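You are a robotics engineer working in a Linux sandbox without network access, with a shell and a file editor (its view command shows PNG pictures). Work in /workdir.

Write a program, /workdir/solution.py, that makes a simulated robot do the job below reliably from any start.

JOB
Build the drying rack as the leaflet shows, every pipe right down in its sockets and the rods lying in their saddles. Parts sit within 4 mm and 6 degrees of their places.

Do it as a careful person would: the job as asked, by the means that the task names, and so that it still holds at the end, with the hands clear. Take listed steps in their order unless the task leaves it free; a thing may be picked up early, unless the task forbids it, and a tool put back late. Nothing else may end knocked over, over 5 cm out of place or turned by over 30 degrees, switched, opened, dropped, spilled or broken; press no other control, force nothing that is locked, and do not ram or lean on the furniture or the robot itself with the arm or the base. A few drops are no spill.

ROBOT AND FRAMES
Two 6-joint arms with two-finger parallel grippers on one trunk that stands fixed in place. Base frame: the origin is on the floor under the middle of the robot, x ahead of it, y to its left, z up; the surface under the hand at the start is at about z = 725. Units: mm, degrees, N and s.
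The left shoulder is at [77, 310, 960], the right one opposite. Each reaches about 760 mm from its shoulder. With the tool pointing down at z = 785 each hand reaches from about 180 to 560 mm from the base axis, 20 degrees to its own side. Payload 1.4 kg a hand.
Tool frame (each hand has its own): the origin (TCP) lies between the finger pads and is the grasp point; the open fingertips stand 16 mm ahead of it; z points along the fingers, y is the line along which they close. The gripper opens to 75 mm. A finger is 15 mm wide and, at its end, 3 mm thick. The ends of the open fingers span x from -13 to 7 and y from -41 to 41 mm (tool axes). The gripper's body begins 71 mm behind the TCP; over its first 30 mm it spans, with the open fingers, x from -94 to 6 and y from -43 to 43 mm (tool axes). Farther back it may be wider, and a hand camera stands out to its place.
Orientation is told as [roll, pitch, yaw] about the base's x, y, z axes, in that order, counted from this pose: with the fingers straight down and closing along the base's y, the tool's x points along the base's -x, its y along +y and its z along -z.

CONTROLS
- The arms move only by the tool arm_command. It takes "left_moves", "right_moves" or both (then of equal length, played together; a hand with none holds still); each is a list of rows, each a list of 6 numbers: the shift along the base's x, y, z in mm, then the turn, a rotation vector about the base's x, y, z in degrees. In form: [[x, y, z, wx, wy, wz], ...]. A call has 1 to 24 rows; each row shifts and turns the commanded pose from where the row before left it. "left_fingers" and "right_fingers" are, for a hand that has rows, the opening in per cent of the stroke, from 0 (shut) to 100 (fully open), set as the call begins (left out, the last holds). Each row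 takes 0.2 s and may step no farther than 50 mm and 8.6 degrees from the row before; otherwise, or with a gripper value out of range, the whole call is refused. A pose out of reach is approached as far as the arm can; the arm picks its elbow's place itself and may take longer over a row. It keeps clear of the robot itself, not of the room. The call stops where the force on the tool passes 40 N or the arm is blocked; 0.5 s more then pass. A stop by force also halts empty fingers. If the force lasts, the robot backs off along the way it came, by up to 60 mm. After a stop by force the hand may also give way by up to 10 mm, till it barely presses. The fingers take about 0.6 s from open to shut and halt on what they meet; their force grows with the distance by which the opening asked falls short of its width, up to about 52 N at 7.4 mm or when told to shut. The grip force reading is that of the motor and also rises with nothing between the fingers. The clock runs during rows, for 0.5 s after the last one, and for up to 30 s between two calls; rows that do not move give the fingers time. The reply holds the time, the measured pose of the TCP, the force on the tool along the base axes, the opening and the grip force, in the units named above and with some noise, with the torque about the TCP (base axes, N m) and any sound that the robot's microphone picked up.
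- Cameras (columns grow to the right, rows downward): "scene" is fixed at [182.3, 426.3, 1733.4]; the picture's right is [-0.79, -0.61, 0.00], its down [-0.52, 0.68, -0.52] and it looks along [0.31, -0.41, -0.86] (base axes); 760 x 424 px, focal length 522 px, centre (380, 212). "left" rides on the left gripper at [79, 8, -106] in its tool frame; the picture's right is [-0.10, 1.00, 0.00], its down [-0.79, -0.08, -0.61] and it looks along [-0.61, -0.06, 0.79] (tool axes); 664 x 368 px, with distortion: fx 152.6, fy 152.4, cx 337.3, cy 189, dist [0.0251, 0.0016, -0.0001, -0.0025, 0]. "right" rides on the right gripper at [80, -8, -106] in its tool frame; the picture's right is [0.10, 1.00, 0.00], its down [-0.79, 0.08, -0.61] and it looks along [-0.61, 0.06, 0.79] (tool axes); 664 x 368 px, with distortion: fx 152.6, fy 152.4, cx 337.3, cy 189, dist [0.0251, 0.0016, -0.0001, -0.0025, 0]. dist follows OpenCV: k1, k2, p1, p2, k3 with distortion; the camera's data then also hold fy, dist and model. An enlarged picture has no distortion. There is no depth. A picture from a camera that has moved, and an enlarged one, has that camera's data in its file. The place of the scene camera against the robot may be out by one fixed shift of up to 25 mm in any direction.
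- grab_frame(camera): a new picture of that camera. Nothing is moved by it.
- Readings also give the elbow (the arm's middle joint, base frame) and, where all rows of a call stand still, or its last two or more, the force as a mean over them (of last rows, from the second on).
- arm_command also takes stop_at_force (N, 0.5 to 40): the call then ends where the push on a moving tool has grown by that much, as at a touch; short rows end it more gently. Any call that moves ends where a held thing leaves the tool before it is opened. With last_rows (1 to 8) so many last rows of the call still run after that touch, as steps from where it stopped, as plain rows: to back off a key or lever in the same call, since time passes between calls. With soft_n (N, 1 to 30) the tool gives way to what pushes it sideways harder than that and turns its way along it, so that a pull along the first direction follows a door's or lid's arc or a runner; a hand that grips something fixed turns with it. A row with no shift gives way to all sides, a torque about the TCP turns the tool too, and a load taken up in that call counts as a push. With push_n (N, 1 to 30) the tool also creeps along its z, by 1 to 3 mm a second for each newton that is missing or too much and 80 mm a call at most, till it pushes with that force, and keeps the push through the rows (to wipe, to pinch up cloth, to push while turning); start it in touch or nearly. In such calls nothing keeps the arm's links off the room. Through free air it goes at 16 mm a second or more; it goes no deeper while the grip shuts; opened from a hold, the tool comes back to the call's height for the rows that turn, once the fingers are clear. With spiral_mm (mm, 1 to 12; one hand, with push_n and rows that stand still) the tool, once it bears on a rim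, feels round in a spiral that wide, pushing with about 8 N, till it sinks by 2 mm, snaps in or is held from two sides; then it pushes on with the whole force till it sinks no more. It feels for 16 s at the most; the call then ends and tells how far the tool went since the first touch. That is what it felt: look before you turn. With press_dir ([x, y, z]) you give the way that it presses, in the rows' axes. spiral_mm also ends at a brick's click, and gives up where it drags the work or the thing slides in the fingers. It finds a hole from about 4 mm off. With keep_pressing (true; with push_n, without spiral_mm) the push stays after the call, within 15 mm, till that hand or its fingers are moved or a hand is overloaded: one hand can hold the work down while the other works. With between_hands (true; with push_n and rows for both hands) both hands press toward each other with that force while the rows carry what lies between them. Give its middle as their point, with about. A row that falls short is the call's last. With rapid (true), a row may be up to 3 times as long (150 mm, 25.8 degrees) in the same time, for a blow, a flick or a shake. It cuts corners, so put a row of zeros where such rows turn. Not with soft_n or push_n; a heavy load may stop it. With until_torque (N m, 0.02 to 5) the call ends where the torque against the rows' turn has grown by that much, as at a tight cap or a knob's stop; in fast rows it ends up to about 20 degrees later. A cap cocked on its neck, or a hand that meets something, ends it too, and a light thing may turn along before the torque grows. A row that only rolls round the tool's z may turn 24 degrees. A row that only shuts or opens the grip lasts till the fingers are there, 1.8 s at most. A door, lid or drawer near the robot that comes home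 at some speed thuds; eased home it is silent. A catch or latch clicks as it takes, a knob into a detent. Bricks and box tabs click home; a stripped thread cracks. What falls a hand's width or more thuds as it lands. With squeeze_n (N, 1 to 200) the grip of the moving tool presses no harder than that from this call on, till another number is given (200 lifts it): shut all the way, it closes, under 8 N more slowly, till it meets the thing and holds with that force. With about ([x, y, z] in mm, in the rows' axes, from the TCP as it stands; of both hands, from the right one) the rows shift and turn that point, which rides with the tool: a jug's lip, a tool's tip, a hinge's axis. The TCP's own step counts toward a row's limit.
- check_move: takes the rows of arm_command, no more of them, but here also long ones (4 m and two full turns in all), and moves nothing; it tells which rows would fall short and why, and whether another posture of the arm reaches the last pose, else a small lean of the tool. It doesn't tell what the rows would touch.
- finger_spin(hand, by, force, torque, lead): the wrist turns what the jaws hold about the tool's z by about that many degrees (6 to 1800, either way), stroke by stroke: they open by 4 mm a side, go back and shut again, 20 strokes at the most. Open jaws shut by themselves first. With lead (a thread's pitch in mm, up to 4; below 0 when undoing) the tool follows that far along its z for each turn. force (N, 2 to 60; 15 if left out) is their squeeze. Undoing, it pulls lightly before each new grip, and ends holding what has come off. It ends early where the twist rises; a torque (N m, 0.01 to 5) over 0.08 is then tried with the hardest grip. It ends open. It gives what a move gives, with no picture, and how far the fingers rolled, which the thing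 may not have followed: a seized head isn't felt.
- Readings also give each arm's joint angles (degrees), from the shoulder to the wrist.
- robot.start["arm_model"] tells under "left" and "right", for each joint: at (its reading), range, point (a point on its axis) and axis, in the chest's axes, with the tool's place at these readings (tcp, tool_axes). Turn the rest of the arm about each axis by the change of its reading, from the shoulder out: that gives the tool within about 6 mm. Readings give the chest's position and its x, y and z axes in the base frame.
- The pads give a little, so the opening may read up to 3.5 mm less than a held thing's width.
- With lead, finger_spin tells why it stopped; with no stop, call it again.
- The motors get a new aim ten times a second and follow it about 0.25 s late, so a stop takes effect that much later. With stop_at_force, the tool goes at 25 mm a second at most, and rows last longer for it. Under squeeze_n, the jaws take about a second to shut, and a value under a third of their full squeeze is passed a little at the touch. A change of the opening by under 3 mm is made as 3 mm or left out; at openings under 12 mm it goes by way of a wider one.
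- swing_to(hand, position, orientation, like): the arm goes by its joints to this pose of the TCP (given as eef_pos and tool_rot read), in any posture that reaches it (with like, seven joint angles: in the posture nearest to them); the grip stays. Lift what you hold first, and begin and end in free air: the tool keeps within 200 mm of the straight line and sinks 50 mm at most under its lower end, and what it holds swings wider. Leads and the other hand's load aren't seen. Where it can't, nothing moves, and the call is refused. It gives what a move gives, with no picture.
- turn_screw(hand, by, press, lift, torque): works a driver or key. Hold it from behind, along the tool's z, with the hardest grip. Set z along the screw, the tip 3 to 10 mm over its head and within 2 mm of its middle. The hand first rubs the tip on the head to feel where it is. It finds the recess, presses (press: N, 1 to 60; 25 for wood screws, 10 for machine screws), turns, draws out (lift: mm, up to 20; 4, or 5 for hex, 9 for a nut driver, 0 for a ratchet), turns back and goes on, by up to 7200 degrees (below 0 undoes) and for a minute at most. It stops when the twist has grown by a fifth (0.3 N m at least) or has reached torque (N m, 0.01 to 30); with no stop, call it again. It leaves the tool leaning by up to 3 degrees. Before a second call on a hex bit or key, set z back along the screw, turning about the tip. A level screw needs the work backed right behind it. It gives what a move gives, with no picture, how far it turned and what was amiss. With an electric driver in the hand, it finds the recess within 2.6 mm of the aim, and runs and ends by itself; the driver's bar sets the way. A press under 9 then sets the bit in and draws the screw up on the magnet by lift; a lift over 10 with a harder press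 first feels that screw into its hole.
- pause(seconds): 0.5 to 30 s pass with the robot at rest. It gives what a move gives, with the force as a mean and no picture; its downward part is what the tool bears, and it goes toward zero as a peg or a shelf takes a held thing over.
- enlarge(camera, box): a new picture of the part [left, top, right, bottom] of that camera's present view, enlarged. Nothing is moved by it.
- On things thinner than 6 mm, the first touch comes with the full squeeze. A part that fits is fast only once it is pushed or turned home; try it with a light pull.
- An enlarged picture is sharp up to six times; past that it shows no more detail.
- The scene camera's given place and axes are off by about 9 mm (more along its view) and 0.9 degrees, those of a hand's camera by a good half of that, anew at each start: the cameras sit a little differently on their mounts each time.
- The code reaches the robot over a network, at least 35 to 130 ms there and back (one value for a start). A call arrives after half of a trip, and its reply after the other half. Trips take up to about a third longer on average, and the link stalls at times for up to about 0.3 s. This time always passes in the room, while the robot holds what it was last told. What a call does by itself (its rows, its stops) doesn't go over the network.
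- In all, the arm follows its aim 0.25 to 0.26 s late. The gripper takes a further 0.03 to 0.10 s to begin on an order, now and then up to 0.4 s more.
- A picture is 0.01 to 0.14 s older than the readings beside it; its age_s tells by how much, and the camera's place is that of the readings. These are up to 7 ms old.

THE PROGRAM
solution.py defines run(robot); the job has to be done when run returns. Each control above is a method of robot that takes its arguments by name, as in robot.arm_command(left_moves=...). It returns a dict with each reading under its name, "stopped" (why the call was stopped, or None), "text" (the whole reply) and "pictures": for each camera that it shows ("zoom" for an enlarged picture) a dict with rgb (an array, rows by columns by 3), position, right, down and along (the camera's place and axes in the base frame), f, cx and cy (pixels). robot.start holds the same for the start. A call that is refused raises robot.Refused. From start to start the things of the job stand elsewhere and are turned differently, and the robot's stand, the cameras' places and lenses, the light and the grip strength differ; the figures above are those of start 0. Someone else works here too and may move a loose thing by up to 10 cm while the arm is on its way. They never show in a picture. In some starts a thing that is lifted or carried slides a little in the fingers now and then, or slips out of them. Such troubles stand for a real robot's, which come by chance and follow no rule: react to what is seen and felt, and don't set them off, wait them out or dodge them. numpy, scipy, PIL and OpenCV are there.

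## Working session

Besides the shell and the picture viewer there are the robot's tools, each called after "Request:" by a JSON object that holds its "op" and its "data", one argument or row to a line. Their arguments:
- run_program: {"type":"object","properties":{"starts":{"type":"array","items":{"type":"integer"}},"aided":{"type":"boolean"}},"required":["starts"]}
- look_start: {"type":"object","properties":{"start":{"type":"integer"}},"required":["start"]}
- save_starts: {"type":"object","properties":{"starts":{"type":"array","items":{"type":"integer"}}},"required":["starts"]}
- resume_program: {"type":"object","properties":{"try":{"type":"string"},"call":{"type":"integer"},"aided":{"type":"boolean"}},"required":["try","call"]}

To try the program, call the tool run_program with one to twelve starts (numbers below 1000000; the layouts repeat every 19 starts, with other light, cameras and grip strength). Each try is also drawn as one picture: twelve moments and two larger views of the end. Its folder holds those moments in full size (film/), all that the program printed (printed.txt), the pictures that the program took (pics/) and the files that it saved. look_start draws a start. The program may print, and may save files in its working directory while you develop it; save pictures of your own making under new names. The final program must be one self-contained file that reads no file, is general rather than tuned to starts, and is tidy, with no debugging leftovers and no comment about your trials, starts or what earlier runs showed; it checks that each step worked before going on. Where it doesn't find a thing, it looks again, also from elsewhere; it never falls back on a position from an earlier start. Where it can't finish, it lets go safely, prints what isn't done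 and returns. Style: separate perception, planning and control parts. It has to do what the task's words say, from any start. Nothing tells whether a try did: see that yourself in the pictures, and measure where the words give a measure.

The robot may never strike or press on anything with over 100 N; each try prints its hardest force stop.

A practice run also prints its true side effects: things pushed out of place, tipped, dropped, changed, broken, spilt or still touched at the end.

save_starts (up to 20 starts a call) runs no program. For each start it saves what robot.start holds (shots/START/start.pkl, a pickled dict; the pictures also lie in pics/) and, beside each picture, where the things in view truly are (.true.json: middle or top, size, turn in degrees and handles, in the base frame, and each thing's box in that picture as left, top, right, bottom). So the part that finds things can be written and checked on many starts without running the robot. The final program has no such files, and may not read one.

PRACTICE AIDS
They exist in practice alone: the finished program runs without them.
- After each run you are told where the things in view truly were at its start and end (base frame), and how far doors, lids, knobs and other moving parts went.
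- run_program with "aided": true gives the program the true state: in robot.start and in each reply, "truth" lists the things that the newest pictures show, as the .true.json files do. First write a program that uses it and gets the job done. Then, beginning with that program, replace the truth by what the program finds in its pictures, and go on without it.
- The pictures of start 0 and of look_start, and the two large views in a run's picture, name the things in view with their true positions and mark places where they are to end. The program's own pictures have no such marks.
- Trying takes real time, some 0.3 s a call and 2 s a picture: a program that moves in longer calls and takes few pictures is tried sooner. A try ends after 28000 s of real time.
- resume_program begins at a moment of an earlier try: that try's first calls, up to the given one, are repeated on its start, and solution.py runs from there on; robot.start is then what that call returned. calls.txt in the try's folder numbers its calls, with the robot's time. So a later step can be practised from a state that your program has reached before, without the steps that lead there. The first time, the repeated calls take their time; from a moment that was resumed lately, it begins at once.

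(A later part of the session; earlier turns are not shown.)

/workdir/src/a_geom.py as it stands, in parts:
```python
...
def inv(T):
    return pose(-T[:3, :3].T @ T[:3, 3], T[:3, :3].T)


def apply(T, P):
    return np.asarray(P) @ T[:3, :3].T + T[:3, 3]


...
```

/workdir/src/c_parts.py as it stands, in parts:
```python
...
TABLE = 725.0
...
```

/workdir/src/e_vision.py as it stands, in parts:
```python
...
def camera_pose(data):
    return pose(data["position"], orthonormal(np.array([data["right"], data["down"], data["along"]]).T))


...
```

```bash
cd /workdir; cat src/i_plan.py src/j_control.py src/k_job.py
```

```text
# ======================================================================================
# Planning: grips, views and ways that the arms reach and that keep clear of everything.
# ======================================================================================

def placed_balls(T, balls):
    """The balls as they lie for each of the poses T."""
    P = balls[:, :3] @ np.swapaxes(T[..., :3, :3], -1, -2) + T[..., None, :3, 3]
    return np.concatenate([P, np.broadcast_to(balls[:, 3:], P.shape[:-1] + (2,))], -1)


def slid(T, directions, distances):
    """For each of the poses T, that pose shifted along its direction by each of the distances."""
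    out = np.repeat(T[:, None], len(distances), 1)
    out[..., :3, 3] += np.reshape(directions, (-1, 1, 3)) * np.array(distances)[:, None]
    return out


def way_out(T):
    """The most upward direction in which open jaws at T can leave what is between them."""
    return unit(EZ - T[..., :3, 1] * T[..., 2:3, 1] - 0.05 * T[..., :3, 2])


def open_width(kind):
    return 2 * kind.radius + 14


class Room:
    """The obstacles for one hand as they are now, without some things."""

    def __init__(self, world, side, skip=()):
        self.hand = world.hands[side]
        other = world.hands["left" if side == "right" else "right"]
        self.solids = [(b.shape, inv(b.pose())) for b in world.things if b not in skip and b.parent is not self.hand]
        self.solids += [(TRUNK, np.eye(4)), (gripper_shape(STROKE, True), inv(other.pose())),
                        (arm_shape(other.kin.chain(other.q)[2]), np.eye(4))]

    def plus(self, shape, T):
        room = copy.copy(self)
        room.solids = self.solids + [(shape, inv(T))]
        return room

    def crowding(self, balls):
        """For each ball: 0 if it has the room it wants, 1 if it touches something, more if it goes in."""
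        flat = balls.reshape(-1, 5)
        centres, reach, gap = flat[:, :3], flat[:, 3] + flat[:, 4], flat[:, 2] - TABLE
        columns = np.ascontiguousarray(centres.T)
        for shape, back in self.solids:
            corners = apply(inv(back), shape.corners)
            near = np.flatnonzero(columns[2] - reach < corners[:, 2].max())
            for k in (0, 1):
                near = near[(columns[k, near] + reach[near] > corners[:, k].min())
                            & (columns[k, near] - reach[near] < corners[:, k].max())]
            if len(near):
                gap[near] = np.minimum(gap[near], shape.distance(apply(back, centres[near])))
        return np.maximum((reach - gap) / flat[:, 4], 0).reshape(balls.shape[:-1])

    def along(self, path, in_hand):
        """The worst crowding of the arm, and of the balls in its tool frame, at these joint readings."""
        balls = []
        for q in path:
            T, _, joints = self.hand.kin.chain(q + self.hand.offsets)
            links = np.vstack([np.linspace(joints[2], joints[3], 6)[2:], joints[4]])
            balls += [placed_balls(nudged(T, self.hand.rest), in_hand), np.c_[links, np.tile((40, 20), (5, 1))]]
        return float(self.crowding(np.vstack(balls)).max())


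def strain(hand, T):
    """A cost for each of the tool poses T that grows toward the arm's limits, and is infinite beyond them."""
    q, stretch = hand.kin.solve_many(T)
    q = q - hand.offsets
    free = np.minimum(q - hand.kin.limits[:, 0], hand.kin.limits[:, 1] - q) / DEG - (0, 0, 20, 0, 10, 0)
    cost = (np.clip(1 - free / (20, 15, 35, 15, 40, 25), 0, None) ** 2).sum(-1) * 3
    return np.where((free.min(-1) > 3) & (stretch > 1), cost, np.inf)


@functools.cache
def grips_of(kind):
    """Poses of the tool in the part's frame at which nothing but the pads touches the part, and their costs."""
    rows = list(itertools.product(kind.spots, range(0, 360, 10), [0] if kind.spins else range(0, 360, 10), (1, 8)))
    grips = np.array([pose((0, 0, spot), rot(EZ * spin * DEG) @ rot(EY * tilt * DEG)) @ pose((3, 0, -depth))
                      for spot, tilt, spin, depth in rows])
    spot, _, _, depth = np.array(rows).T
    costs = 0.06 * depth + (np.maximum(20 - (kind.half - spot), 0) / 8 if kind in (LONG, SHORT) else spot / 30)
    balls = gripper_balls(2 * kind.radius, "left")
    fine = np.array([(kind.shape.distance(P[:, :3]) - balls[:, 3] > np.where(balls[:, 2] > -60, -0.2, 8)).all()
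                     for P in placed_balls(grips, balls)])
    return grips[fine], costs[fine]


class Station:
    """The ways in which one hand can hold a part at one pose, with a cost for each grip and twin."""

    def __init__(self, room, kind, T):
        self.bare, self.room, self.kind = room, room.plus(kind.shape, T), kind
        self.tools = T @ kind.twins[None] @ grips_of(kind)[0][:, None]
        lean = np.arccos(np.clip(-self.tools[..., 2, 2], -1, 1))
        self.costs = strain(room.hand, self.tools) + (lean / (50 * DEG)) ** 2 + 2 * self.tools[..., 2, 1] ** 2
        self.checked = np.isinf(self.costs)

    def check(self, grips, twins):
        """Adds the cost of crowding on the way in and out, and on the way up with the part."""
        T, hand = self.tools[grips, twins], self.room.hand
        ways, lifted = slid(T, way_out(T), (0, 12, 28, 50)), slid(T, EZ, (15, 35))
        crowding = np.where(np.isinf(strain(hand, ways[:, -1]) + strain(hand, lifted[:, -1])), np.inf, 0)
        wide, shut = [gripper_balls(width, hand.side) for width in (open_width(self.kind), 2 * self.kind.radius)]
        for room, poses, balls in ((self.room, ways[:, :1], wide), (self.room, ways[:, 1:], wide), (self.bare, lifted, shut)):
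            left = crowding < 0.85
            if left.any():
                crowding[left] = np.maximum(crowding[left], room.crowding(placed_balls(poses[left], balls)).max((1, 2)))
        self.costs[grips, twins] += np.where(crowding < 0.85, 5 * crowding ** 2, np.inf)
        self.checked[grips, twins] = True


def best_grip(stations, limit=np.inf):
    """The cheapest grip that serves at all stations: its cost and the tool's pose at each; or None."""
    own = grips_of(stations[0].kind)[1]
    while True:
        least = np.array([s.costs.min(1) for s in stations])
        total = own + least.sum(0)
        grip = total.argmin()
        if total[grip] >= limit:
            return None
        twins = [s.costs[grip].argmin() for s in stations]
        if all(s.checked[grip, twin] for s, twin in zip(stations, twins)):
            return total[grip], [s.tools[grip, twin] for s, twin in zip(stations, twins)]
        for k, s in enumerate(stations):
            if not s.checked[grip, twins[k]]:
                others = own + np.delete(least, k, 0).sum(0)
                totals = np.where(s.checked, np.inf, s.costs + others[:, None]).ravel()
                batch = np.argsort(totals)[:80]
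                s.check(*np.unravel_index(batch[np.isfinite(totals[batch])], s.costs.shape))


def views(room, point, distance, before=()):
    """Clear tool poses from which the hand's camera sees a point, best first; unlike the view directions before."""
    hand, sight = room.hand, np.array([-np.sin(14 * DEG), 0, np.cos(14 * DEG)])
    turns = np.array([rot(EZ * azimuth * DEG) @ rot(-EY * lean * DEG) @ TOOL_DOWN @ rot(EZ * roll * DEG)
                      for azimuth in range(-120, 121, 20) for lean in (0, 15, 30, 45, 60) for roll in (-40, 0, 40)])
    T = np.tile(np.eye(4), (len(turns), 1, 1))
    T[:, :3, :3], T[:, :3, 3] = turns, point - turns @ (sight * distance + hand.camera.T[:3, 3])
    costs = strain(hand, T) + (1 + turns[:, 2, 2]) * 2 + 0.3 * np.abs(hand.kin.solve_many(T)[0] - hand.q).sum(1)
    for direction in before:
        costs += 4 * np.exp(-((turns @ sight - direction) ** 2).sum(1) / 0.2)
    costs[room.crowding(placed_balls(T, gripper_balls(STROKE, hand.side) + (0, 0, 0, 0, 25))).max(1) > 0] = np.inf
    return [T[i] for i in np.argsort(costs) if np.isfinite(costs[i])]


def raised(hand, T, rise):
    """Joint readings for T raised that much, and drawn toward the shoulder if need be; or None."""
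    inward = unit((hand.kin.points[0] - T[:3, 3]) * (1, 1, 0))
    for share in (0, 0.3, 0.6, 1.0):
        up = shifted(T, (EZ + inward * share) * rise)
        if np.isfinite(strain(hand, up)):
            return hand.joints_for(up)
    return None


def between(corners, hand, step):
    """Joint readings through the corners, about step mm of the tool's way apart."""
    path = []
    for a, b in zip(corners, corners[1:]):
        move = hand.kin.jacobian((a + b) / 2) @ (b - a)
        length = max(np.linalg.norm(move[:3]), 200 * np.linalg.norm(move[3:]), 150 * np.abs(b - a).max())
        path += list(np.linspace(a, b, int(length / step) + 2)[1:])
    return path


def find_way(room, goal, balls):
    """Corners of a clear way in joint space from where the hand is to the tool pose goal; or None."""
    hand = room.hand
    start, ends = hand.pose(), [hand.q, hand.joints_for(goal)]
    wide = balls * (1, 1, 1, 1, 0) + (0, 0, 0, 0, 22)
    allowed = max(0.25, *[room.along([q], balls) + 0.1 for q in ends])
    low, best = max(start[2, 3], goal[2, 3]), (0.9, None)
    for top in (None, low, low + 30, low + 60, low + 100, low + 150, low + 200):
        tops = [] if top is None else [raised(hand, T, top - T[2, 3]) for T in (start, goal)]
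        if any(q is None for q in tops):
            continue
        middle = tops or ends
        across = room.along(middle[:1] + between(middle, hand, 15), wide)
        upright = [q for pair in zip(ends, tops) for q in between(pair, hand, 15)]
        if across < best[0] and (not tops or room.along(upright, balls) <= allowed):
            best = across, ends[:1] + tops + ends[1:]
            if across < 0.1:
                break
    return best[1]


# ======================================================================================
# Control: moves one arm by joint targets, making up for the joints' friction and softness.
# ======================================================================================

class Stopped(Exception):
    """The robot cut a move short."""


class Arm:
    STIFFNESS = np.array([80, 80, 80, 10, 10, 10]) * 1000.0    # N mm per radian
    GRAIN = np.array([0.1, 0.14, 0.25, 0.04, 0.03, 0.06]) * DEG  # scatter of a joint's smallest steps
    KICK = np.array([[0.3, 2.2, 1.4, 1.05, 0.8, 0.9]] * 2) * DEG  # the least pulse that moves a joint
    KICK_GAIN = np.array([0.5, 0.3, 0.8, 0.7, 1.3, 0.8])

    def __init__(self, robot, hand):
        self.robot, self.hand, self.side, self.kin = robot, hand, hand.side, hand.kin
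        self.command = read_pose(robot.start, self.side)
        self.aim = self.kin.solve(self.command)
        # how far a joint's aim must lead it to move it down or up, against friction
        self.lead = np.array([[-0.3, -1.5, -1.2, -0.9, -0.5, -0.7], [0.35, 1.1, 0.8, 1.0, 0.6, 0.8]]) * DEG
        self.kick = self.KICK.copy()
        self.reply = robot.start

    def take(self, reply):
        self.reply = reply
        self.hand.world.read(reply)

    def send(self, aims, opening=None, **options):
        """Plays joint aims, one a row; steps that are too long are split."""
        rows, ends = [], []
        for aim in aims:
            step = difference(self.kin.tool(aim), self.kin.tool(self.aim))
            n = int(max(np.linalg.norm(step[:3]) / 44, np.linalg.norm(step[3:]) / (7.8 * DEG))) + 1
            for q in np.linspace(self.aim, aim, n + 1)[1:]:
                T = self.kin.tool(q)
                step = difference(T, self.command)
                rows.append([float(v) for v in np.r_[step[:3], step[3:] / DEG]])
                self.command, self.aim = T, q
        if opening is not None:
            options[self.side + "_fingers"] = float(np.clip(100 * opening / STROKE, 0, 100))
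        for i in range(0, len(rows), 24):
            self.take(self.robot.arm_command(**{self.side + "_moves": rows[i:i + 24]}, **options))
            if self.reply["stopped"]:
                self.aim = self.hand.q.copy()
                self.command = self.kin.tool(self.aim)
                raise Stopped(self.reply["stopped"])

    def led(self, q, change, least=0.03 * DEG):
        """The aim that takes each joint to q, where it has that change to go."""
        return q + np.where(np.abs(change) < least, self.lead.mean(0), np.where(change > 0, self.lead[1], self.lead[0]))

    def follow(self, path, hold=1, **options):
        """Goes through joint readings, one a row."""
        steps = np.diff([self.hand.q] + list(path), axis=0)
        aims = [self.led(q, step) for q, step in zip(path, steps)]
        self.send(aims + aims[-1:] * hold, **options)

    def travel(self, corners, speed=170.0, **options):
        """Goes through corners in joint space, easing off and on."""
        fine = np.array([corners[0]] + between(corners, self.hand, 2.0))
        rows = int(len(fine) * 2.0 / (speed * 0.2) * 1.25) + 2
        t = np.linspace(0, 1, rows + 1)[1:]
        t = t - 0.6 * np.sin(2 * np.pi * t) / (2 * np.pi)
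        self.follow(list(fine[np.rint(t * (len(fine) - 1)).astype(int)]), hold=2, **options)

    def line(self, T, speed=100.0, start=None):
        """Joint readings along the straight way to the tool pose T."""
        start = self.hand.pose() if start is None else start
        d = difference(T, start)
        n = int(max(np.linalg.norm(d[:3]), np.linalg.norm(d[3:]) * 250) / (speed * 0.2)) + 1
        return [self.hand.joints_for(blend(start, T, (i + 1) / n)) for i in range(n)]

    def trim(self, T, weights, tries=12):
        """Brings the tool so close to T that its nudge from there, times weights, is shorter than 1.

        Joints stick and then jump, so each try moves only those that are worth it, by a short pulse.
        """
        for _ in range(tries):
            miss = weights @ difference(T, self.hand.pose())
            if np.linalg.norm(miss) < 1:
                return True
            self.pulse(self.cheapest_step(weights @ self.kin.jacobian(self.hand.q + self.hand.offsets), miss))
        return np.linalg.norm(weights @ difference(T, self.hand.pose())) < 1

    def cheapest_step(self, J, miss):
        """The joint step that is expected to leave the least of the miss, given how coarsely each joint steps."""
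        effect, best = (J * J).sum(0), (np.inf, None)
        for used in itertools.product((0, 1), repeat=6):
            A = J * used
            step = np.linalg.solve(A.T @ A + np.diag(0.06 * effect + 1e-6), A.T @ miss)
            left = ((miss - A @ step) ** 2).sum() + effect @ (0.06 * step ** 2 + used * self.GRAIN ** 2)
            if any(used) and left < best[0]:
                best = left, step
        return best[1]

    def pulse(self, step):
        """Moves joints by small steps: the aim leaps past their friction and falls back to where they are to rest."""
        before, up = self.hand.q.copy(), (step > 0).astype(int)
        rest = before + step + self.lead.mean(0)
        size = np.minimum(self.kick[up, range(6)] + np.abs(step) * self.KICK_GAIN, 2.5 * self.kick[up, range(6)])
        leap = rest + np.sign(step) * size
        early = np.r_[leap[0], rest[1:]]
        self.send([early] * (2 if step[0] else 1) + [leap, rest, rest])
        short = np.sign(step) * (before + step - self.hand.q)
        self.kick[up, range(6)] += np.clip(0.35 * short, -0.07 * DEG, 0.07 * DEG) * (1 + self.KICK_GAIN)
        self.kick = np.clip(self.kick, 0.75 * self.KICK, 1.4 * self.KICK)

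    def dip(self, angle):
        """Lowers or raises the tool by the shoulder joint alone, which makes its way exactly known."""
        aims = np.tile(self.aim, (5, 1))
        aims[:, 1] = self.hand.q[1] + self.lead[int(angle > 0), 1] + angle * np.array([0.3, 0.65, 1, 1, 1])
        self.send(list(aims))

    def grip(self, opening, rows=4, **options):
        self.send([self.aim] * rows, opening, **options)

    def pushing(self, q, force, point):
        """The aim with which the arm, at the readings q, presses with a force through a point of the room."""
        J = self.kin.jacobian(q + self.hand.offsets)
        torque = J.T @ np.r_[force, cross(point - self.hand.pose(q)[:3, 3], force)]
        return q + self.lead.mean(0) + torque / self.STIFFNESS


class Failed(Exception):
    """A step did not work out."""


class Builder:
    def __init__(self, robot):
        self.robot, self.world = robot, World(robot.start)
        self.eyes = Eyes(robot, self.world)
        self.arms = {side: Arm(robot, hand) for side, hand in self.world.hands.items()}

    def held(self, arm):
        return next((b for b in self.world.things if b.parent is arm.hand), None)

    def go(self, arm, T, **options):
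        balls, part = gripper_balls(options.get("opening", arm.hand.width), arm.side), self.held(arm)
        if part:
            balls = np.vstack([balls, placed_balls(part.T, part.kind.balls)])
        corners = find_way(Room(self.world, arm.side), T, balls)
        if corners is None:
            raise Failed("no clear way")
        arm.travel(corners, **options)

    def park(self, arm):
        s = 1 if arm.side == "left" else -1
        self.go(arm, pose((300, s * 460, 1040), rot(EZ * s * 35 * DEG) @ rot(-EY * 10 * DEG) @ TOOL_DOWN))

    def calibrate(self, arm):
        base, before = self.world.base, []
        for k in range(3):
            T = views(Room(self.world, arm.side), base.pose()[:3, 3], 400 - 40 * k, before)[0]
            self.go(arm, T, opening=(75, 35, 35)[k])
            before.append(unit(base.pose()[:3, 3] - arm.hand.camera.pose()[:3, 3]))
            self.eyes.see_fingers(arm.side)
            self.eyes.look(arm.side, [base])

    def pick(self, arm, part, T):
        hand, kind = arm.hand, part.kind
        grip = inv(part.pose()) @ T
        self.go(arm, shifted(T, way_out(T) * 50), opening=open_width(kind))
        self.eyes.look(arm.side, [part])
        T = part.pose() @ grip
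        arm.follow(arm.line(shifted(T, way_out(T) * 22), 50), hold=2)
        self.eyes.look(arm.side, [part])
        T = part.pose() @ grip
        arm.follow(arm.line(T, 40), hold=2)
        arm.trim(T, np.diag(1 / np.array([3, 1.0, 3, 2 * DEG, 3 * DEG, 2 * DEG])) @ both(T[:3, :3].T), 5)
        arm.grip(0, rows=6)
        self.take_hold(hand, part)
        arm.follow(arm.line(shifted(hand.pose(), EZ * 35), 40), hold=2)
        self.eyes.look(arm.side, [part])

    def take_hold(self, hand, part):
        """The jaws have squared the part up between them."""
        T = inv(hand.pose()) @ part.pose()
        point = T[:3, 3] - T[:3, 2] * (T[:3, 3] @ T[:3, 2])
        axis = unit(T[:3, 2] * (1, 0, 1))
        R = rot(turn_between(T[:3, 2], axis))
        T = pose(point * (1, 0, 1) + R @ (T[:3, 3] - point), R @ T[:3, :3])
        turns = [np.r_[0, 0, 0, EY * 2 * DEG], np.r_[0, 0, 0, cross(EY, axis) * 0.4 * DEG]]
        turns += [np.r_[0, 0, 0, axis * 3 * DEG]] * (not part.kind.spins)
        self.world.put(part, hand, T, np.hstack([spread((1.2, 0.25, 1.2), 0), about(np.array(turns).T, point - T[:3, 3])]))


    def mouths(self, place):
        """Where the sockets or saddles of a place now are, in the room."""
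        frames = [c.part.pose() @ inv(c.home) if c else self.world.base.pose() for c in place.carriers]
        return np.array([apply(T, mouth) for T, mouth in zip(frames, place.mouths)])

    def seat(self, place):
        """The pose that the part of a place is to have, given where its carriers now are."""
        base, mouths = self.world.base.pose(), self.mouths(place)
        drawn = apply(base, place.mouths)
        R = rot(turn_between(drawn[1] - drawn[0], mouths[1] - mouths[0])) if len(mouths) > 1 else np.eye(3)
        return pose(mouths.mean(0), R) @ pose(-drawn.mean(0)) @ base @ place.home

    def carriers(self, place):
        return [c.part for c in place.carriers if c]

    def look_at_joint(self, name, part, place):
        """Locates the base, the carriers and the held part in a picture of where they meet."""
        around = np.array(list(itertools.product((-35, 35), (-35, 35), (-25, 25))))
        points = np.vstack([(self.mouths(place)[:, None] + around).reshape(-1, 3), apply(part.pose(), part.shape.corners)])
        return self.eyes.look(name, [self.world.base] + self.carriers(place) + [part], points)

    def tool_for(self, part, place, up):
        return shifted(self.seat(place) @ inv(part.T), EZ * up)

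    def gaps(self, part, place):
        """From each mouth to the point of the part that is to enter it."""
        feet = apply(part.pose() @ inv(place.home), place.mouths - EZ * place.depth)
        return feet - self.mouths(place)

    def hover(self, arm, part, place, height, aside=np.zeros(3)):
        """The tool's pose from which the shoulder joint alone lowers the part into its mouths, the weights of
        a miss from there, and that joint's turn per mm down."""
        hand, mouths = arm.hand, self.mouths(place)
        entry = shifted(self.tool_for(part, place, place.depth - 0.5), aside)
        q = hand.joints_for(entry)
        shoulder = arm.kin.jacobian(q + hand.offsets)[:, 1]
        middle = lever_matrix(mouths.mean(0) - entry[:3, 3])
        rate = -1 / (middle[2] @ shoulder)
        landed = np.eye(6) + np.outer(shoulder, middle[2]) * rate
        rows = [lever_matrix(m - entry[:3, 3])[:2] @ landed / (0.4 * len(mouths) ** 0.5) for m in mouths]
        rows += [landed[3:5] / (1.2 * DEG), middle[2:3] / (0.7 * height)]
        q[1] -= rate * (height + 0.5)
        return hand.pose(q), np.vstack(rows), rate
```

```bash
cd /workdir; for f in lib truth dev exp5 exp6 t3; do echo "#### $f"; cat tmp/$f.py; done; cat runs/011_start6/calls.txt | cut -c1-400 | head -20
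```

```text
#### lib
import sys,pickle,time,glob,os
for _f in sorted(glob.glob('/workdir/src/[a-y]_*.py')): exec(compile(open(_f).read(),_f,'exec'))
sys.path.insert(0,'/workdir/tmp')
from mont import montage
from scipy.optimize import least_squares
np.set_printoptions(precision=2,suppress=True,linewidth=200)
U6=np.r_[1,1,1,DEG,DEG,DEG]
def drawfit(F,T=None,z=1,im=None,col=(255,0,255),spacing=5):
    T=F.T if T is None else T
    if im is None: im=cv2.resize(F.picture.rgb,None,fx=z,fy=z,interpolation=cv2.INTER_CUBIC)
    P=F.samples(T,spacing=spacing)[0]
    for u in (F.picture.project(P+T[:3,3])+.5)*z-.5: cv2.circle(im,(int(u[0]*8),int(u[1]*8)),4,col,-1,cv2.LINE_AA,3)
    return im
exec(open('/workdir/tmp/truth.py').read())
#### truth
def truth_things(start):
    """(kind, pose) from the true lists"""
    out=[];base=None
    for t in start:
        c=np.array(t['centre']);yaw=t['yaw']*DEG
        if t['name']=='drying rack base': base=flat_pose(c[0],c[1],TABLE,yaw)
        elif 'pipe' in t['name']: out.append((LONG if 'long' in t['name'] else SHORT,pose((c[0],c[1],TABLE+12+t['size'][2]/2))))
        elif 'rail' in t['name']: out.append((TEE if 'tee' in t['name'] else ELBOW,flat_pose(c[0],c[1],TABLE+22,yaw+np.pi/2)@LEVEL))
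        elif 'rod' in t['name']: out.append((ROD,flat_pose(c[0],c[1],748,yaw)@LEVEL))
    return base,out
def load_truth(n):
    import json
    seen={}
    for cam in ('scene','left','right'):
        for t in json.load(open(f'/workdir/shots/{n}/pics/000_{cam}.true.json'))['things']: seen[(t['name'],tuple(t['centre']))]=t
    return list(seen.values())
def fill_world(w,truth,err=1.0):
    base,parts=truth_things(truth)
    w.base=w.new(BASE,base,spread((err,err,0),(0,0,err)))
    for kind,T in parts:
        w.new(kind.shape,T,spread((err,err,.3),(.2,.2,0 if kind in(LONG,SHORT) else err)),kind=kind)
        if kind is ROD: w.new(CRADLE,T,spread(0,0))
    P=np.array([T[:3,3] for k,T in parts if k in(LONG,SHORT)]);L=np.mean([T[:3,3] for k,T in parts if k is LONG],0)-P.mean(0)
    w.block=w.new(BLOCK,flat_pose(*P.mean(0)[:2],TABLE,np.arctan2(L[1],L[0])),spread((err,err,0),(0,0,err)))
#### dev
import pickle, time as _time
np.set_printoptions(precision=2,suppress=True,linewidth=220)
U6=np.r_[1,1,1,DEG,DEG,DEG]
_fit=Eyes.fit; _take=Eyes.take; _PICS=[]
def _name(w,b): return b.kind.name if b.kind else 'base' if b is w.base else 'fingers' if isinstance(b.parent,Hand) else 'other'
def _flush():
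    while _PICS:
        p=_PICS.pop(); cv2.imwrite(f'v{p.n:03d}.jpg',p.im[...,::-1],[cv2.IMWRITE_JPEG_QUALITY,85])
_N=[0]
def take(self,*a,**k):
    _flush(); p=_take(self,*a,**k); _N[0]+=1; p.n=_N[0]; p.im=p.rgb.copy(); _PICS.append(p); return p
def fit(self,picture,body,*a,**k):
    t=_time.process_time(); f=_fit(self,picture,body,*a,**k)
    for T,col in ((f.guess,(255,255,0)),(f.T,(255,0,255))):
        P=f.samples(T,spacing=7)[0]
        for u in picture.project(P+T[:3,3]): cv2.circle(picture.im,(int(u[0]*8),int(u[1]*8)),5,col,-1,cv2.LINE_AA,3)
    C=self.world.cameras[picture.name].pose(); d=both(C[:3,:3])@difference(f.T,f.guess)/U6
    print(f'   v{picture.n} {picture.name} f{picture.f:.0f} {_name(self.world,body)} s{f.score:.2f} n{f.count} z{np.linalg.norm(f.z):.1f} d{d} {_time.process_time()-t:.1f}s')
    return f
Eyes.fit=fit; Eyes.take=take
#### exp5
LOG=[]
def run(robot):
    B=Builder(robot);w=B.world;fill_world(w,robot.start['truth']);rng=np.random.default_rng(2)
    L,R=B.arms['left'],B.arms['right']
    B.park(R);B.eyes.look('scene',[w.base]);B.calibrate(L)
    S=rack_steps()
    rail=min(S[1],key=lambda p:-(w.base.T@p.T)[1,3]*2+(w.base.T@p.T)[0,3])
    short=[p for p in S[3] if p.carriers[0] is rail]
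    el=[p for p in S[4] if short[0] in p.carriers]
    try:
      for place,N in zip(sorted(rail.carriers,key=lambda p:-(w.base.T@p.T)[0,3])+[rail]+short[:1],(12,1,16,12)):
        best=None;kind=place.kind
        for b in [b for b in w.things if b.kind is kind and b.parent is None]:
            room=Room(w,'left',[b]);r=best_grip([Station(room,kind,b.pose()),Station(room,kind,w.base.T@place.T)],best[0] if best else np.inf)
            if r:best=(r[0],r[1],b)
        c,(A,Z),part=best;print('PLAN',kind.name,c,'lean',np.degrees(np.arccos(-Z[2,2])),inv(A)@part.pose()[:,3])
        place.home=inv(w.base.pose())@Z@inv(A)@part.pose()
        B.pick(L,part,A);print('width',L.hand.width)
        B.go(L,B.tool_for(part,place,45));B.look_at_joint('left',part,place)
        for k in range(N+6):
            aside=np.r_[rng.uniform(-1,1,2)*1.8,0]*(0<k<N-1)
            T,W,rate=B.hover(L,part,place,3,aside)
            if k==0 or entered:
                L.follow(L.line(B.tool_for(part,place,40),40),hold=1);L.follow(L.line(T,30),hold=2)
            B.look_at_joint('left',part,place)
            T,W,rate=B.hover(L,part,place,3,aside);n=L.reply['time_s'];ok=L.trim(T,W*(1 if not aside.any() else .5),8);n=L.reply['time_s']-n
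            B.look_at_joint('left',part,place)
            g=B.gaps(part,place);sh=L.kin.jacobian(L.hand.q+L.hand.offsets)[:,1]
            land=np.array([x+(lever_matrix(m-L.hand.pose()[:3,3])@sh)[:3]*rate*(x[2]+.5) for x,m in zip(g,B.mouths(place))])
            L.dip(rate*(g[:,2].mean()+9));g2=B.gaps(part,place);entered=g2[:,2].max()<-3
            print('TRY',kind.name,k,ok,round(n),'h',g[:,2],'land',land[:,:2].ravel(),'->',g2.ravel(),'IN' if entered else 'RIM',L.reply['left_force'])
            if entered and k>=N-1: break
            if not entered: L.dip(-rate*(3-g2[:,2].mean()))
        L.follow(L.line(B.tool_for(part,place,-1),25),hold=1);print('down',B.gaps(part,place).ravel(),L.reply['left_force'])
        for F in (5,10):
            L.send([L.pushing(L.hand.q,-EZ*F,B.mouths(place).mean(0))]*4);print(F,B.gaps(part,place).ravel(),L.reply['left_force'])
        L.send([L.pushing(L.hand.q,-EZ*1,B.mouths(place).mean(0))]*3);print('relax',B.gaps(part,place).ravel())
        L.grip(open_width(kind));w.put(part,w.base,inv(w.base.pose())@B.seat(place),spread((.6,.6,2),(.6,.6,0 if kind.spins else .5)));place.part=part
        T=L.hand.pose();L.follow(L.line(shifted(T,way_out(T)*50),50),hold=2)
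        B.eyes.look('left',[w.base,part]);B.eyes.look('scene',[w.base,part]);print('final',difference(part.T,place.home)/U6)
    finally:
        _flush()
#### exp6
LOG=[]
def run(robot):
    B=Builder(robot);w=B.world;base,parts=truth_things(robot.start['truth'])
    L,R=B.arms['left'],B.arms['right']
    def keep(name,pts,tag):
        p=B.eyes.take(name,np.array(pts,float));LOG.append(dict(tag=tag,name=name,rgb=p.rgb,f=p.f,centre=p.centre,read=p.read,q={s:h.q.copy() for s,h in w.hands.items()},width={s:h.width for s,h in w.hands.items()}));return p
    B.park(R);B.park(L)
    for y in (-480,0,440): keep('scene',[(x,y+d,TABLE) for x in (200,800) for d in (-270,270)],'scene')
    w.base=w.new(BASE,base,spread((3,3,0),(0,0,2)))
    B.eyes.look('scene',[w.base])
    for a,ys in ((L,(230,480)),(R,(-200,-500))):
        B.calibrate(a)
        for y in ys:
            T=views(Room(w,a.side),np.array([440.,y,TABLE]),430)[0];B.go(a,T,opening=75)
            p=keep(a.side,[(x,y+d,TABLE) for x in (220,760) for d in (-200,200)],'over');B.eyes.locate(p,w.base)
            LOG[-1]['C']=w.cameras[a.side].pose()
        B.park(a)
    import copy as _c
    pickle.dump((LOG,dict(base=w.base.T,scene=w.cameras['scene'].pose(),offsets={s:h.offsets for s,h in w.hands.items()},mount={s:h.camera.T for s,h in w.hands.items()})),open('log.pkl','wb'))
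    _flush();print('\n'*30+' '*1500)
#### t3
from lib import *
def describe(hand,T):
    return f"{np.degrees(np.arccos(-T[2,2])):.0f}/{abs(np.degrees(np.arcsin(T[2,1]))):.0f}"
for n in map(int,sys.argv[1:]):
    st=pickle.load(open(f'/workdir/shots/{n}/start.pkl','rb'));w=World(st);fill_world(w,load_truth(n))
    for s,h in w.hands.items(): h.q=np.array([-50 if s=='left' else 50,10,90,60,90,0])*DEG
    out=f'{n} {w.base.T[:2,3]} {round(yaw_of(w.base.T)/DEG)}:'
    for places in rack_steps():
        out+=' |'
        for place in sorted(places,key=lambda p:-(w.base.T@p.T)[0,3]):
            kind=place.kind;best=None
            cands=[b for b in w.things if b.kind is kind and b.parent is None]
            if not cands: continue
            for side in w.hands:
                for b in cands:
                    room=Room(w,side,[b])
                    r=best_grip([Station(room,kind,b.pose()),Station(room,kind,w.base.T@place.T)],best[0] if best else np.inf)
                    if r: best=(r[0],r[1],side,b)
            if best is None:
                b=cands[0];out+=' NONE('
                for side in w.hands:
                    r=best_grip([Station(Room(w,side,[b]),kind,w.base.T@place.T)])
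                    if r: out+=f'{side[0]}{r[0]:.1f}@{describe(w.hands[side],r[1][0])}'
                out+=')'
            else:
                c,(A,B),side,b=best;h=w.hands[side]
                out+=f' {side[0]}{c:.1f}'+(f'@{describe(h,B)}' if c>3.5 else '')
            w.put(b,w.base,place.T,spread(0,0))
    print(out,flush=True)
1 1.4 s arm_command
```

```bash
cd /workdir; ls runs/011_start6 runs/011_start6/film; cat runs/011_start6/printed.txt | head -30; python3 -c "
import pickle
st=pickle.load(open('shots/6/start.pkl','rb'))
for k in st:
    if k not in('pictures','arm_model','text'): print(k,st[k])
print(st['arm_model']['right']['range'])
"
```

```text
runs/011_start6:
calls.txt
film
film.png
pics
printed.txt
solution.py

runs/011_start6/film:
00_0s.png
01_0s.png
02_0s.png
03_0s.png
04_0s.png
05_0s.png
06_1s.png
07_1s.png
08_1s.png
09_1s.png
10_1s.png
11_1s.png
Traceback (most recent call last):
  File "solution.py", line 1401, in run
    B.park(R);B.park(L)
    ~~~~~~^^^
  File "solution.py", line 1267, in park
    self.go(arm, pose((300, s * 460, 1040), rot(EZ * s * 35 * DEG) @ rot(-EY * 10 * DEG) @ TOOL_DOWN))
    ~~~~~~~^^^^^^^^^^^^^^^^^^^^^^^^^^^^^^^^^^^^^^^^^^^^^^^^^^^^^^^^^^^^^^^^^^^^^^^^^^^^^^^^^^^^^^^^^^^
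  File "solution.py", line 1263, in go
    arm.travel(corners, **options)
    ~~~~~~~~~~^^^^^^^^^^^^^^^^^^^^
  File "solution.py", line 1183, in travel
    self.follow(list(fine[np.rint(t * (len(fine) - 1)).astype(int)]), hold=2, **options)
    ~~~~~~~~~~~^^^^^^^^^^^^^^^^^^^^^^^^^^^^^^^^^^^^^^^^^^^^^^^^^^^^^^^^^^^^^^^^^^^^^^^^^
  File "solution.py", line 1175, in follow
    self.send(aims + aims[-1:] * hold, **options)
    ~~~~~~~~~^^^^^^^^^^^^^^^^^^^^^^^^^^^^^^^^^^^^
  File "solution.py", line 1165, in send
    raise Stopped(self.reply["stopped"])
<run_path>.Stopped: stopped in row 4 (right hand): the arm was blocked; the commanded pose is now the measured one
stopped None
time_s 0.0
left_eef_pos [202.0, 520.4, 973.8]
left_tool_rot [0.4, 0.3, 0.7]
left_force [0.3, -0.2, -0.4]
left_torque [-0.03, 0.0, -0.02]
left_width 74.9
left_grasp_force 0.0
left_joint angles [-49.7, 3.5, 0.0, 102.4, 74.0, 90.5, -49.0]
left_elbow [84.1, 328.0, 1223.1]
right_eef_pos [383.1, -428.8, 946.7]
right_tool_rot [-0.7, -0.6, -0.7]
right_force [-1.0, 0.0, 0.3]
right_torque [-0.01, -0.02, 0.02]
right_width 74.9
right_grasp_force 0.0
right_joint angles [-19.2, 25.5, 0.0, 80.7, 72.9, 90.5, -18.5]
right_elbow [186.0, -343.8, 1197.9]
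chest position [0.2, -0.1, 959.9]
chest axes [[1.0, -0.0002, 0.0], [0.0002, 1.0, 0.0], [0.0, 0.0, 1.0]]
[[-148.0, 173.0], [-88.0, 118.0], [0.0, 0.0], [2.0, 175.0], [-88.0, 88.0], [2.0, 178.0], [-118.0, 118.0]]
```

View /workdir/runs/011_start6/film.png

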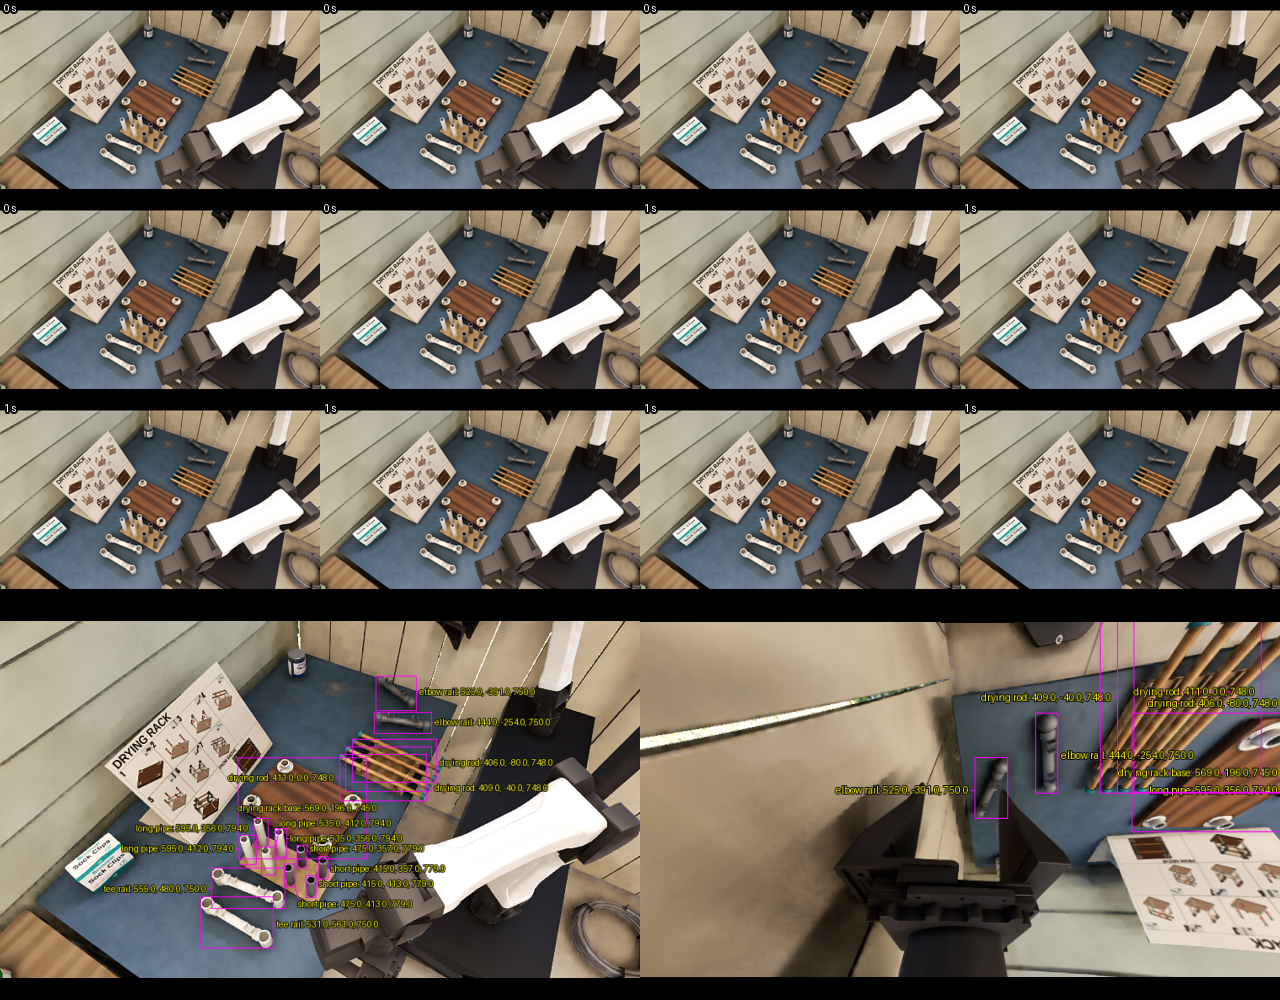

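```bash
cd /workdir/tmp; cat mont.py; cat > room1.py <<'E'
from lib import *
ims=[]
for n in range(19):
    st=pickle.load(open(f'/workdir/shots/{n}/start.pkl','rb'));d=st['pictures']['scene'];C=camera_pose(d)
    s=5
    X,Y=np.meshgrid(np.arange(1150,50,-s),np.arange(950,-950,-s),indexing='ij')
    V=apply(inv(C),np.stack([X,Y,X*0+TABLE],-1));uv=(d['f']*V[...,:2]/V[...,2:]+(d['cx'],d['cy'])).astype(np.float32)
    im=cv2.remap(d['rgb'],uv[...,0],uv[...,1],cv2.INTER_LINEAR)
    for y in range(-800,801,200): im[-8:,int((950-y)/s)]=(255,255,0)
    for x in range(200,1100,200): im[int((1150-x)/s),-8:]=(255,255,0)
    for sd in('left','right'):
        p=st[sd+'_eef_pos'];cv2.circle(im,(int((950-p[1])/s),int((1150-p[0])/s)),3,(255,0,0),-1)
    cv2.putText(im,str(n),(3,14),0,.5,(255,255,255),1);ims.append(im)
ims.append(ims[0]*0)
cv2.imwrite('room1.png',np.vstack([np.hstack(ims[i:i+4]) for i in range(0,20,4)])[...,::-1])
E
python3 room1.py
```

```text
import sys,numpy as np,cv2
def montage(ims,out,cols=3,w=None):
    if w: ims=[cv2.resize(i,(w,int(i.shape[0]*w/i.shape[1])),interpolation=cv2.INTER_AREA) for i in ims]
    H=max(i.shape[0] for i in ims);W=max(i.shape[1] for i in ims)
    M=np.zeros((H*((len(ims)+cols-1)//cols),W*cols,3),np.uint8)
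    for k,i in enumerate(ims): M[k//cols*H:k//cols*H+i.shape[0],k%cols*W:k%cols*W+i.shape[1]]=i
    cv2.imwrite(out,M[...,::-1])
if __name__=='__main__':
    montage([cv2.imread(f)[...,::-1] for f in sys.argv[4:]],sys.argv[1],int(sys.argv[2]),int(sys.argv[3]) or None)
```

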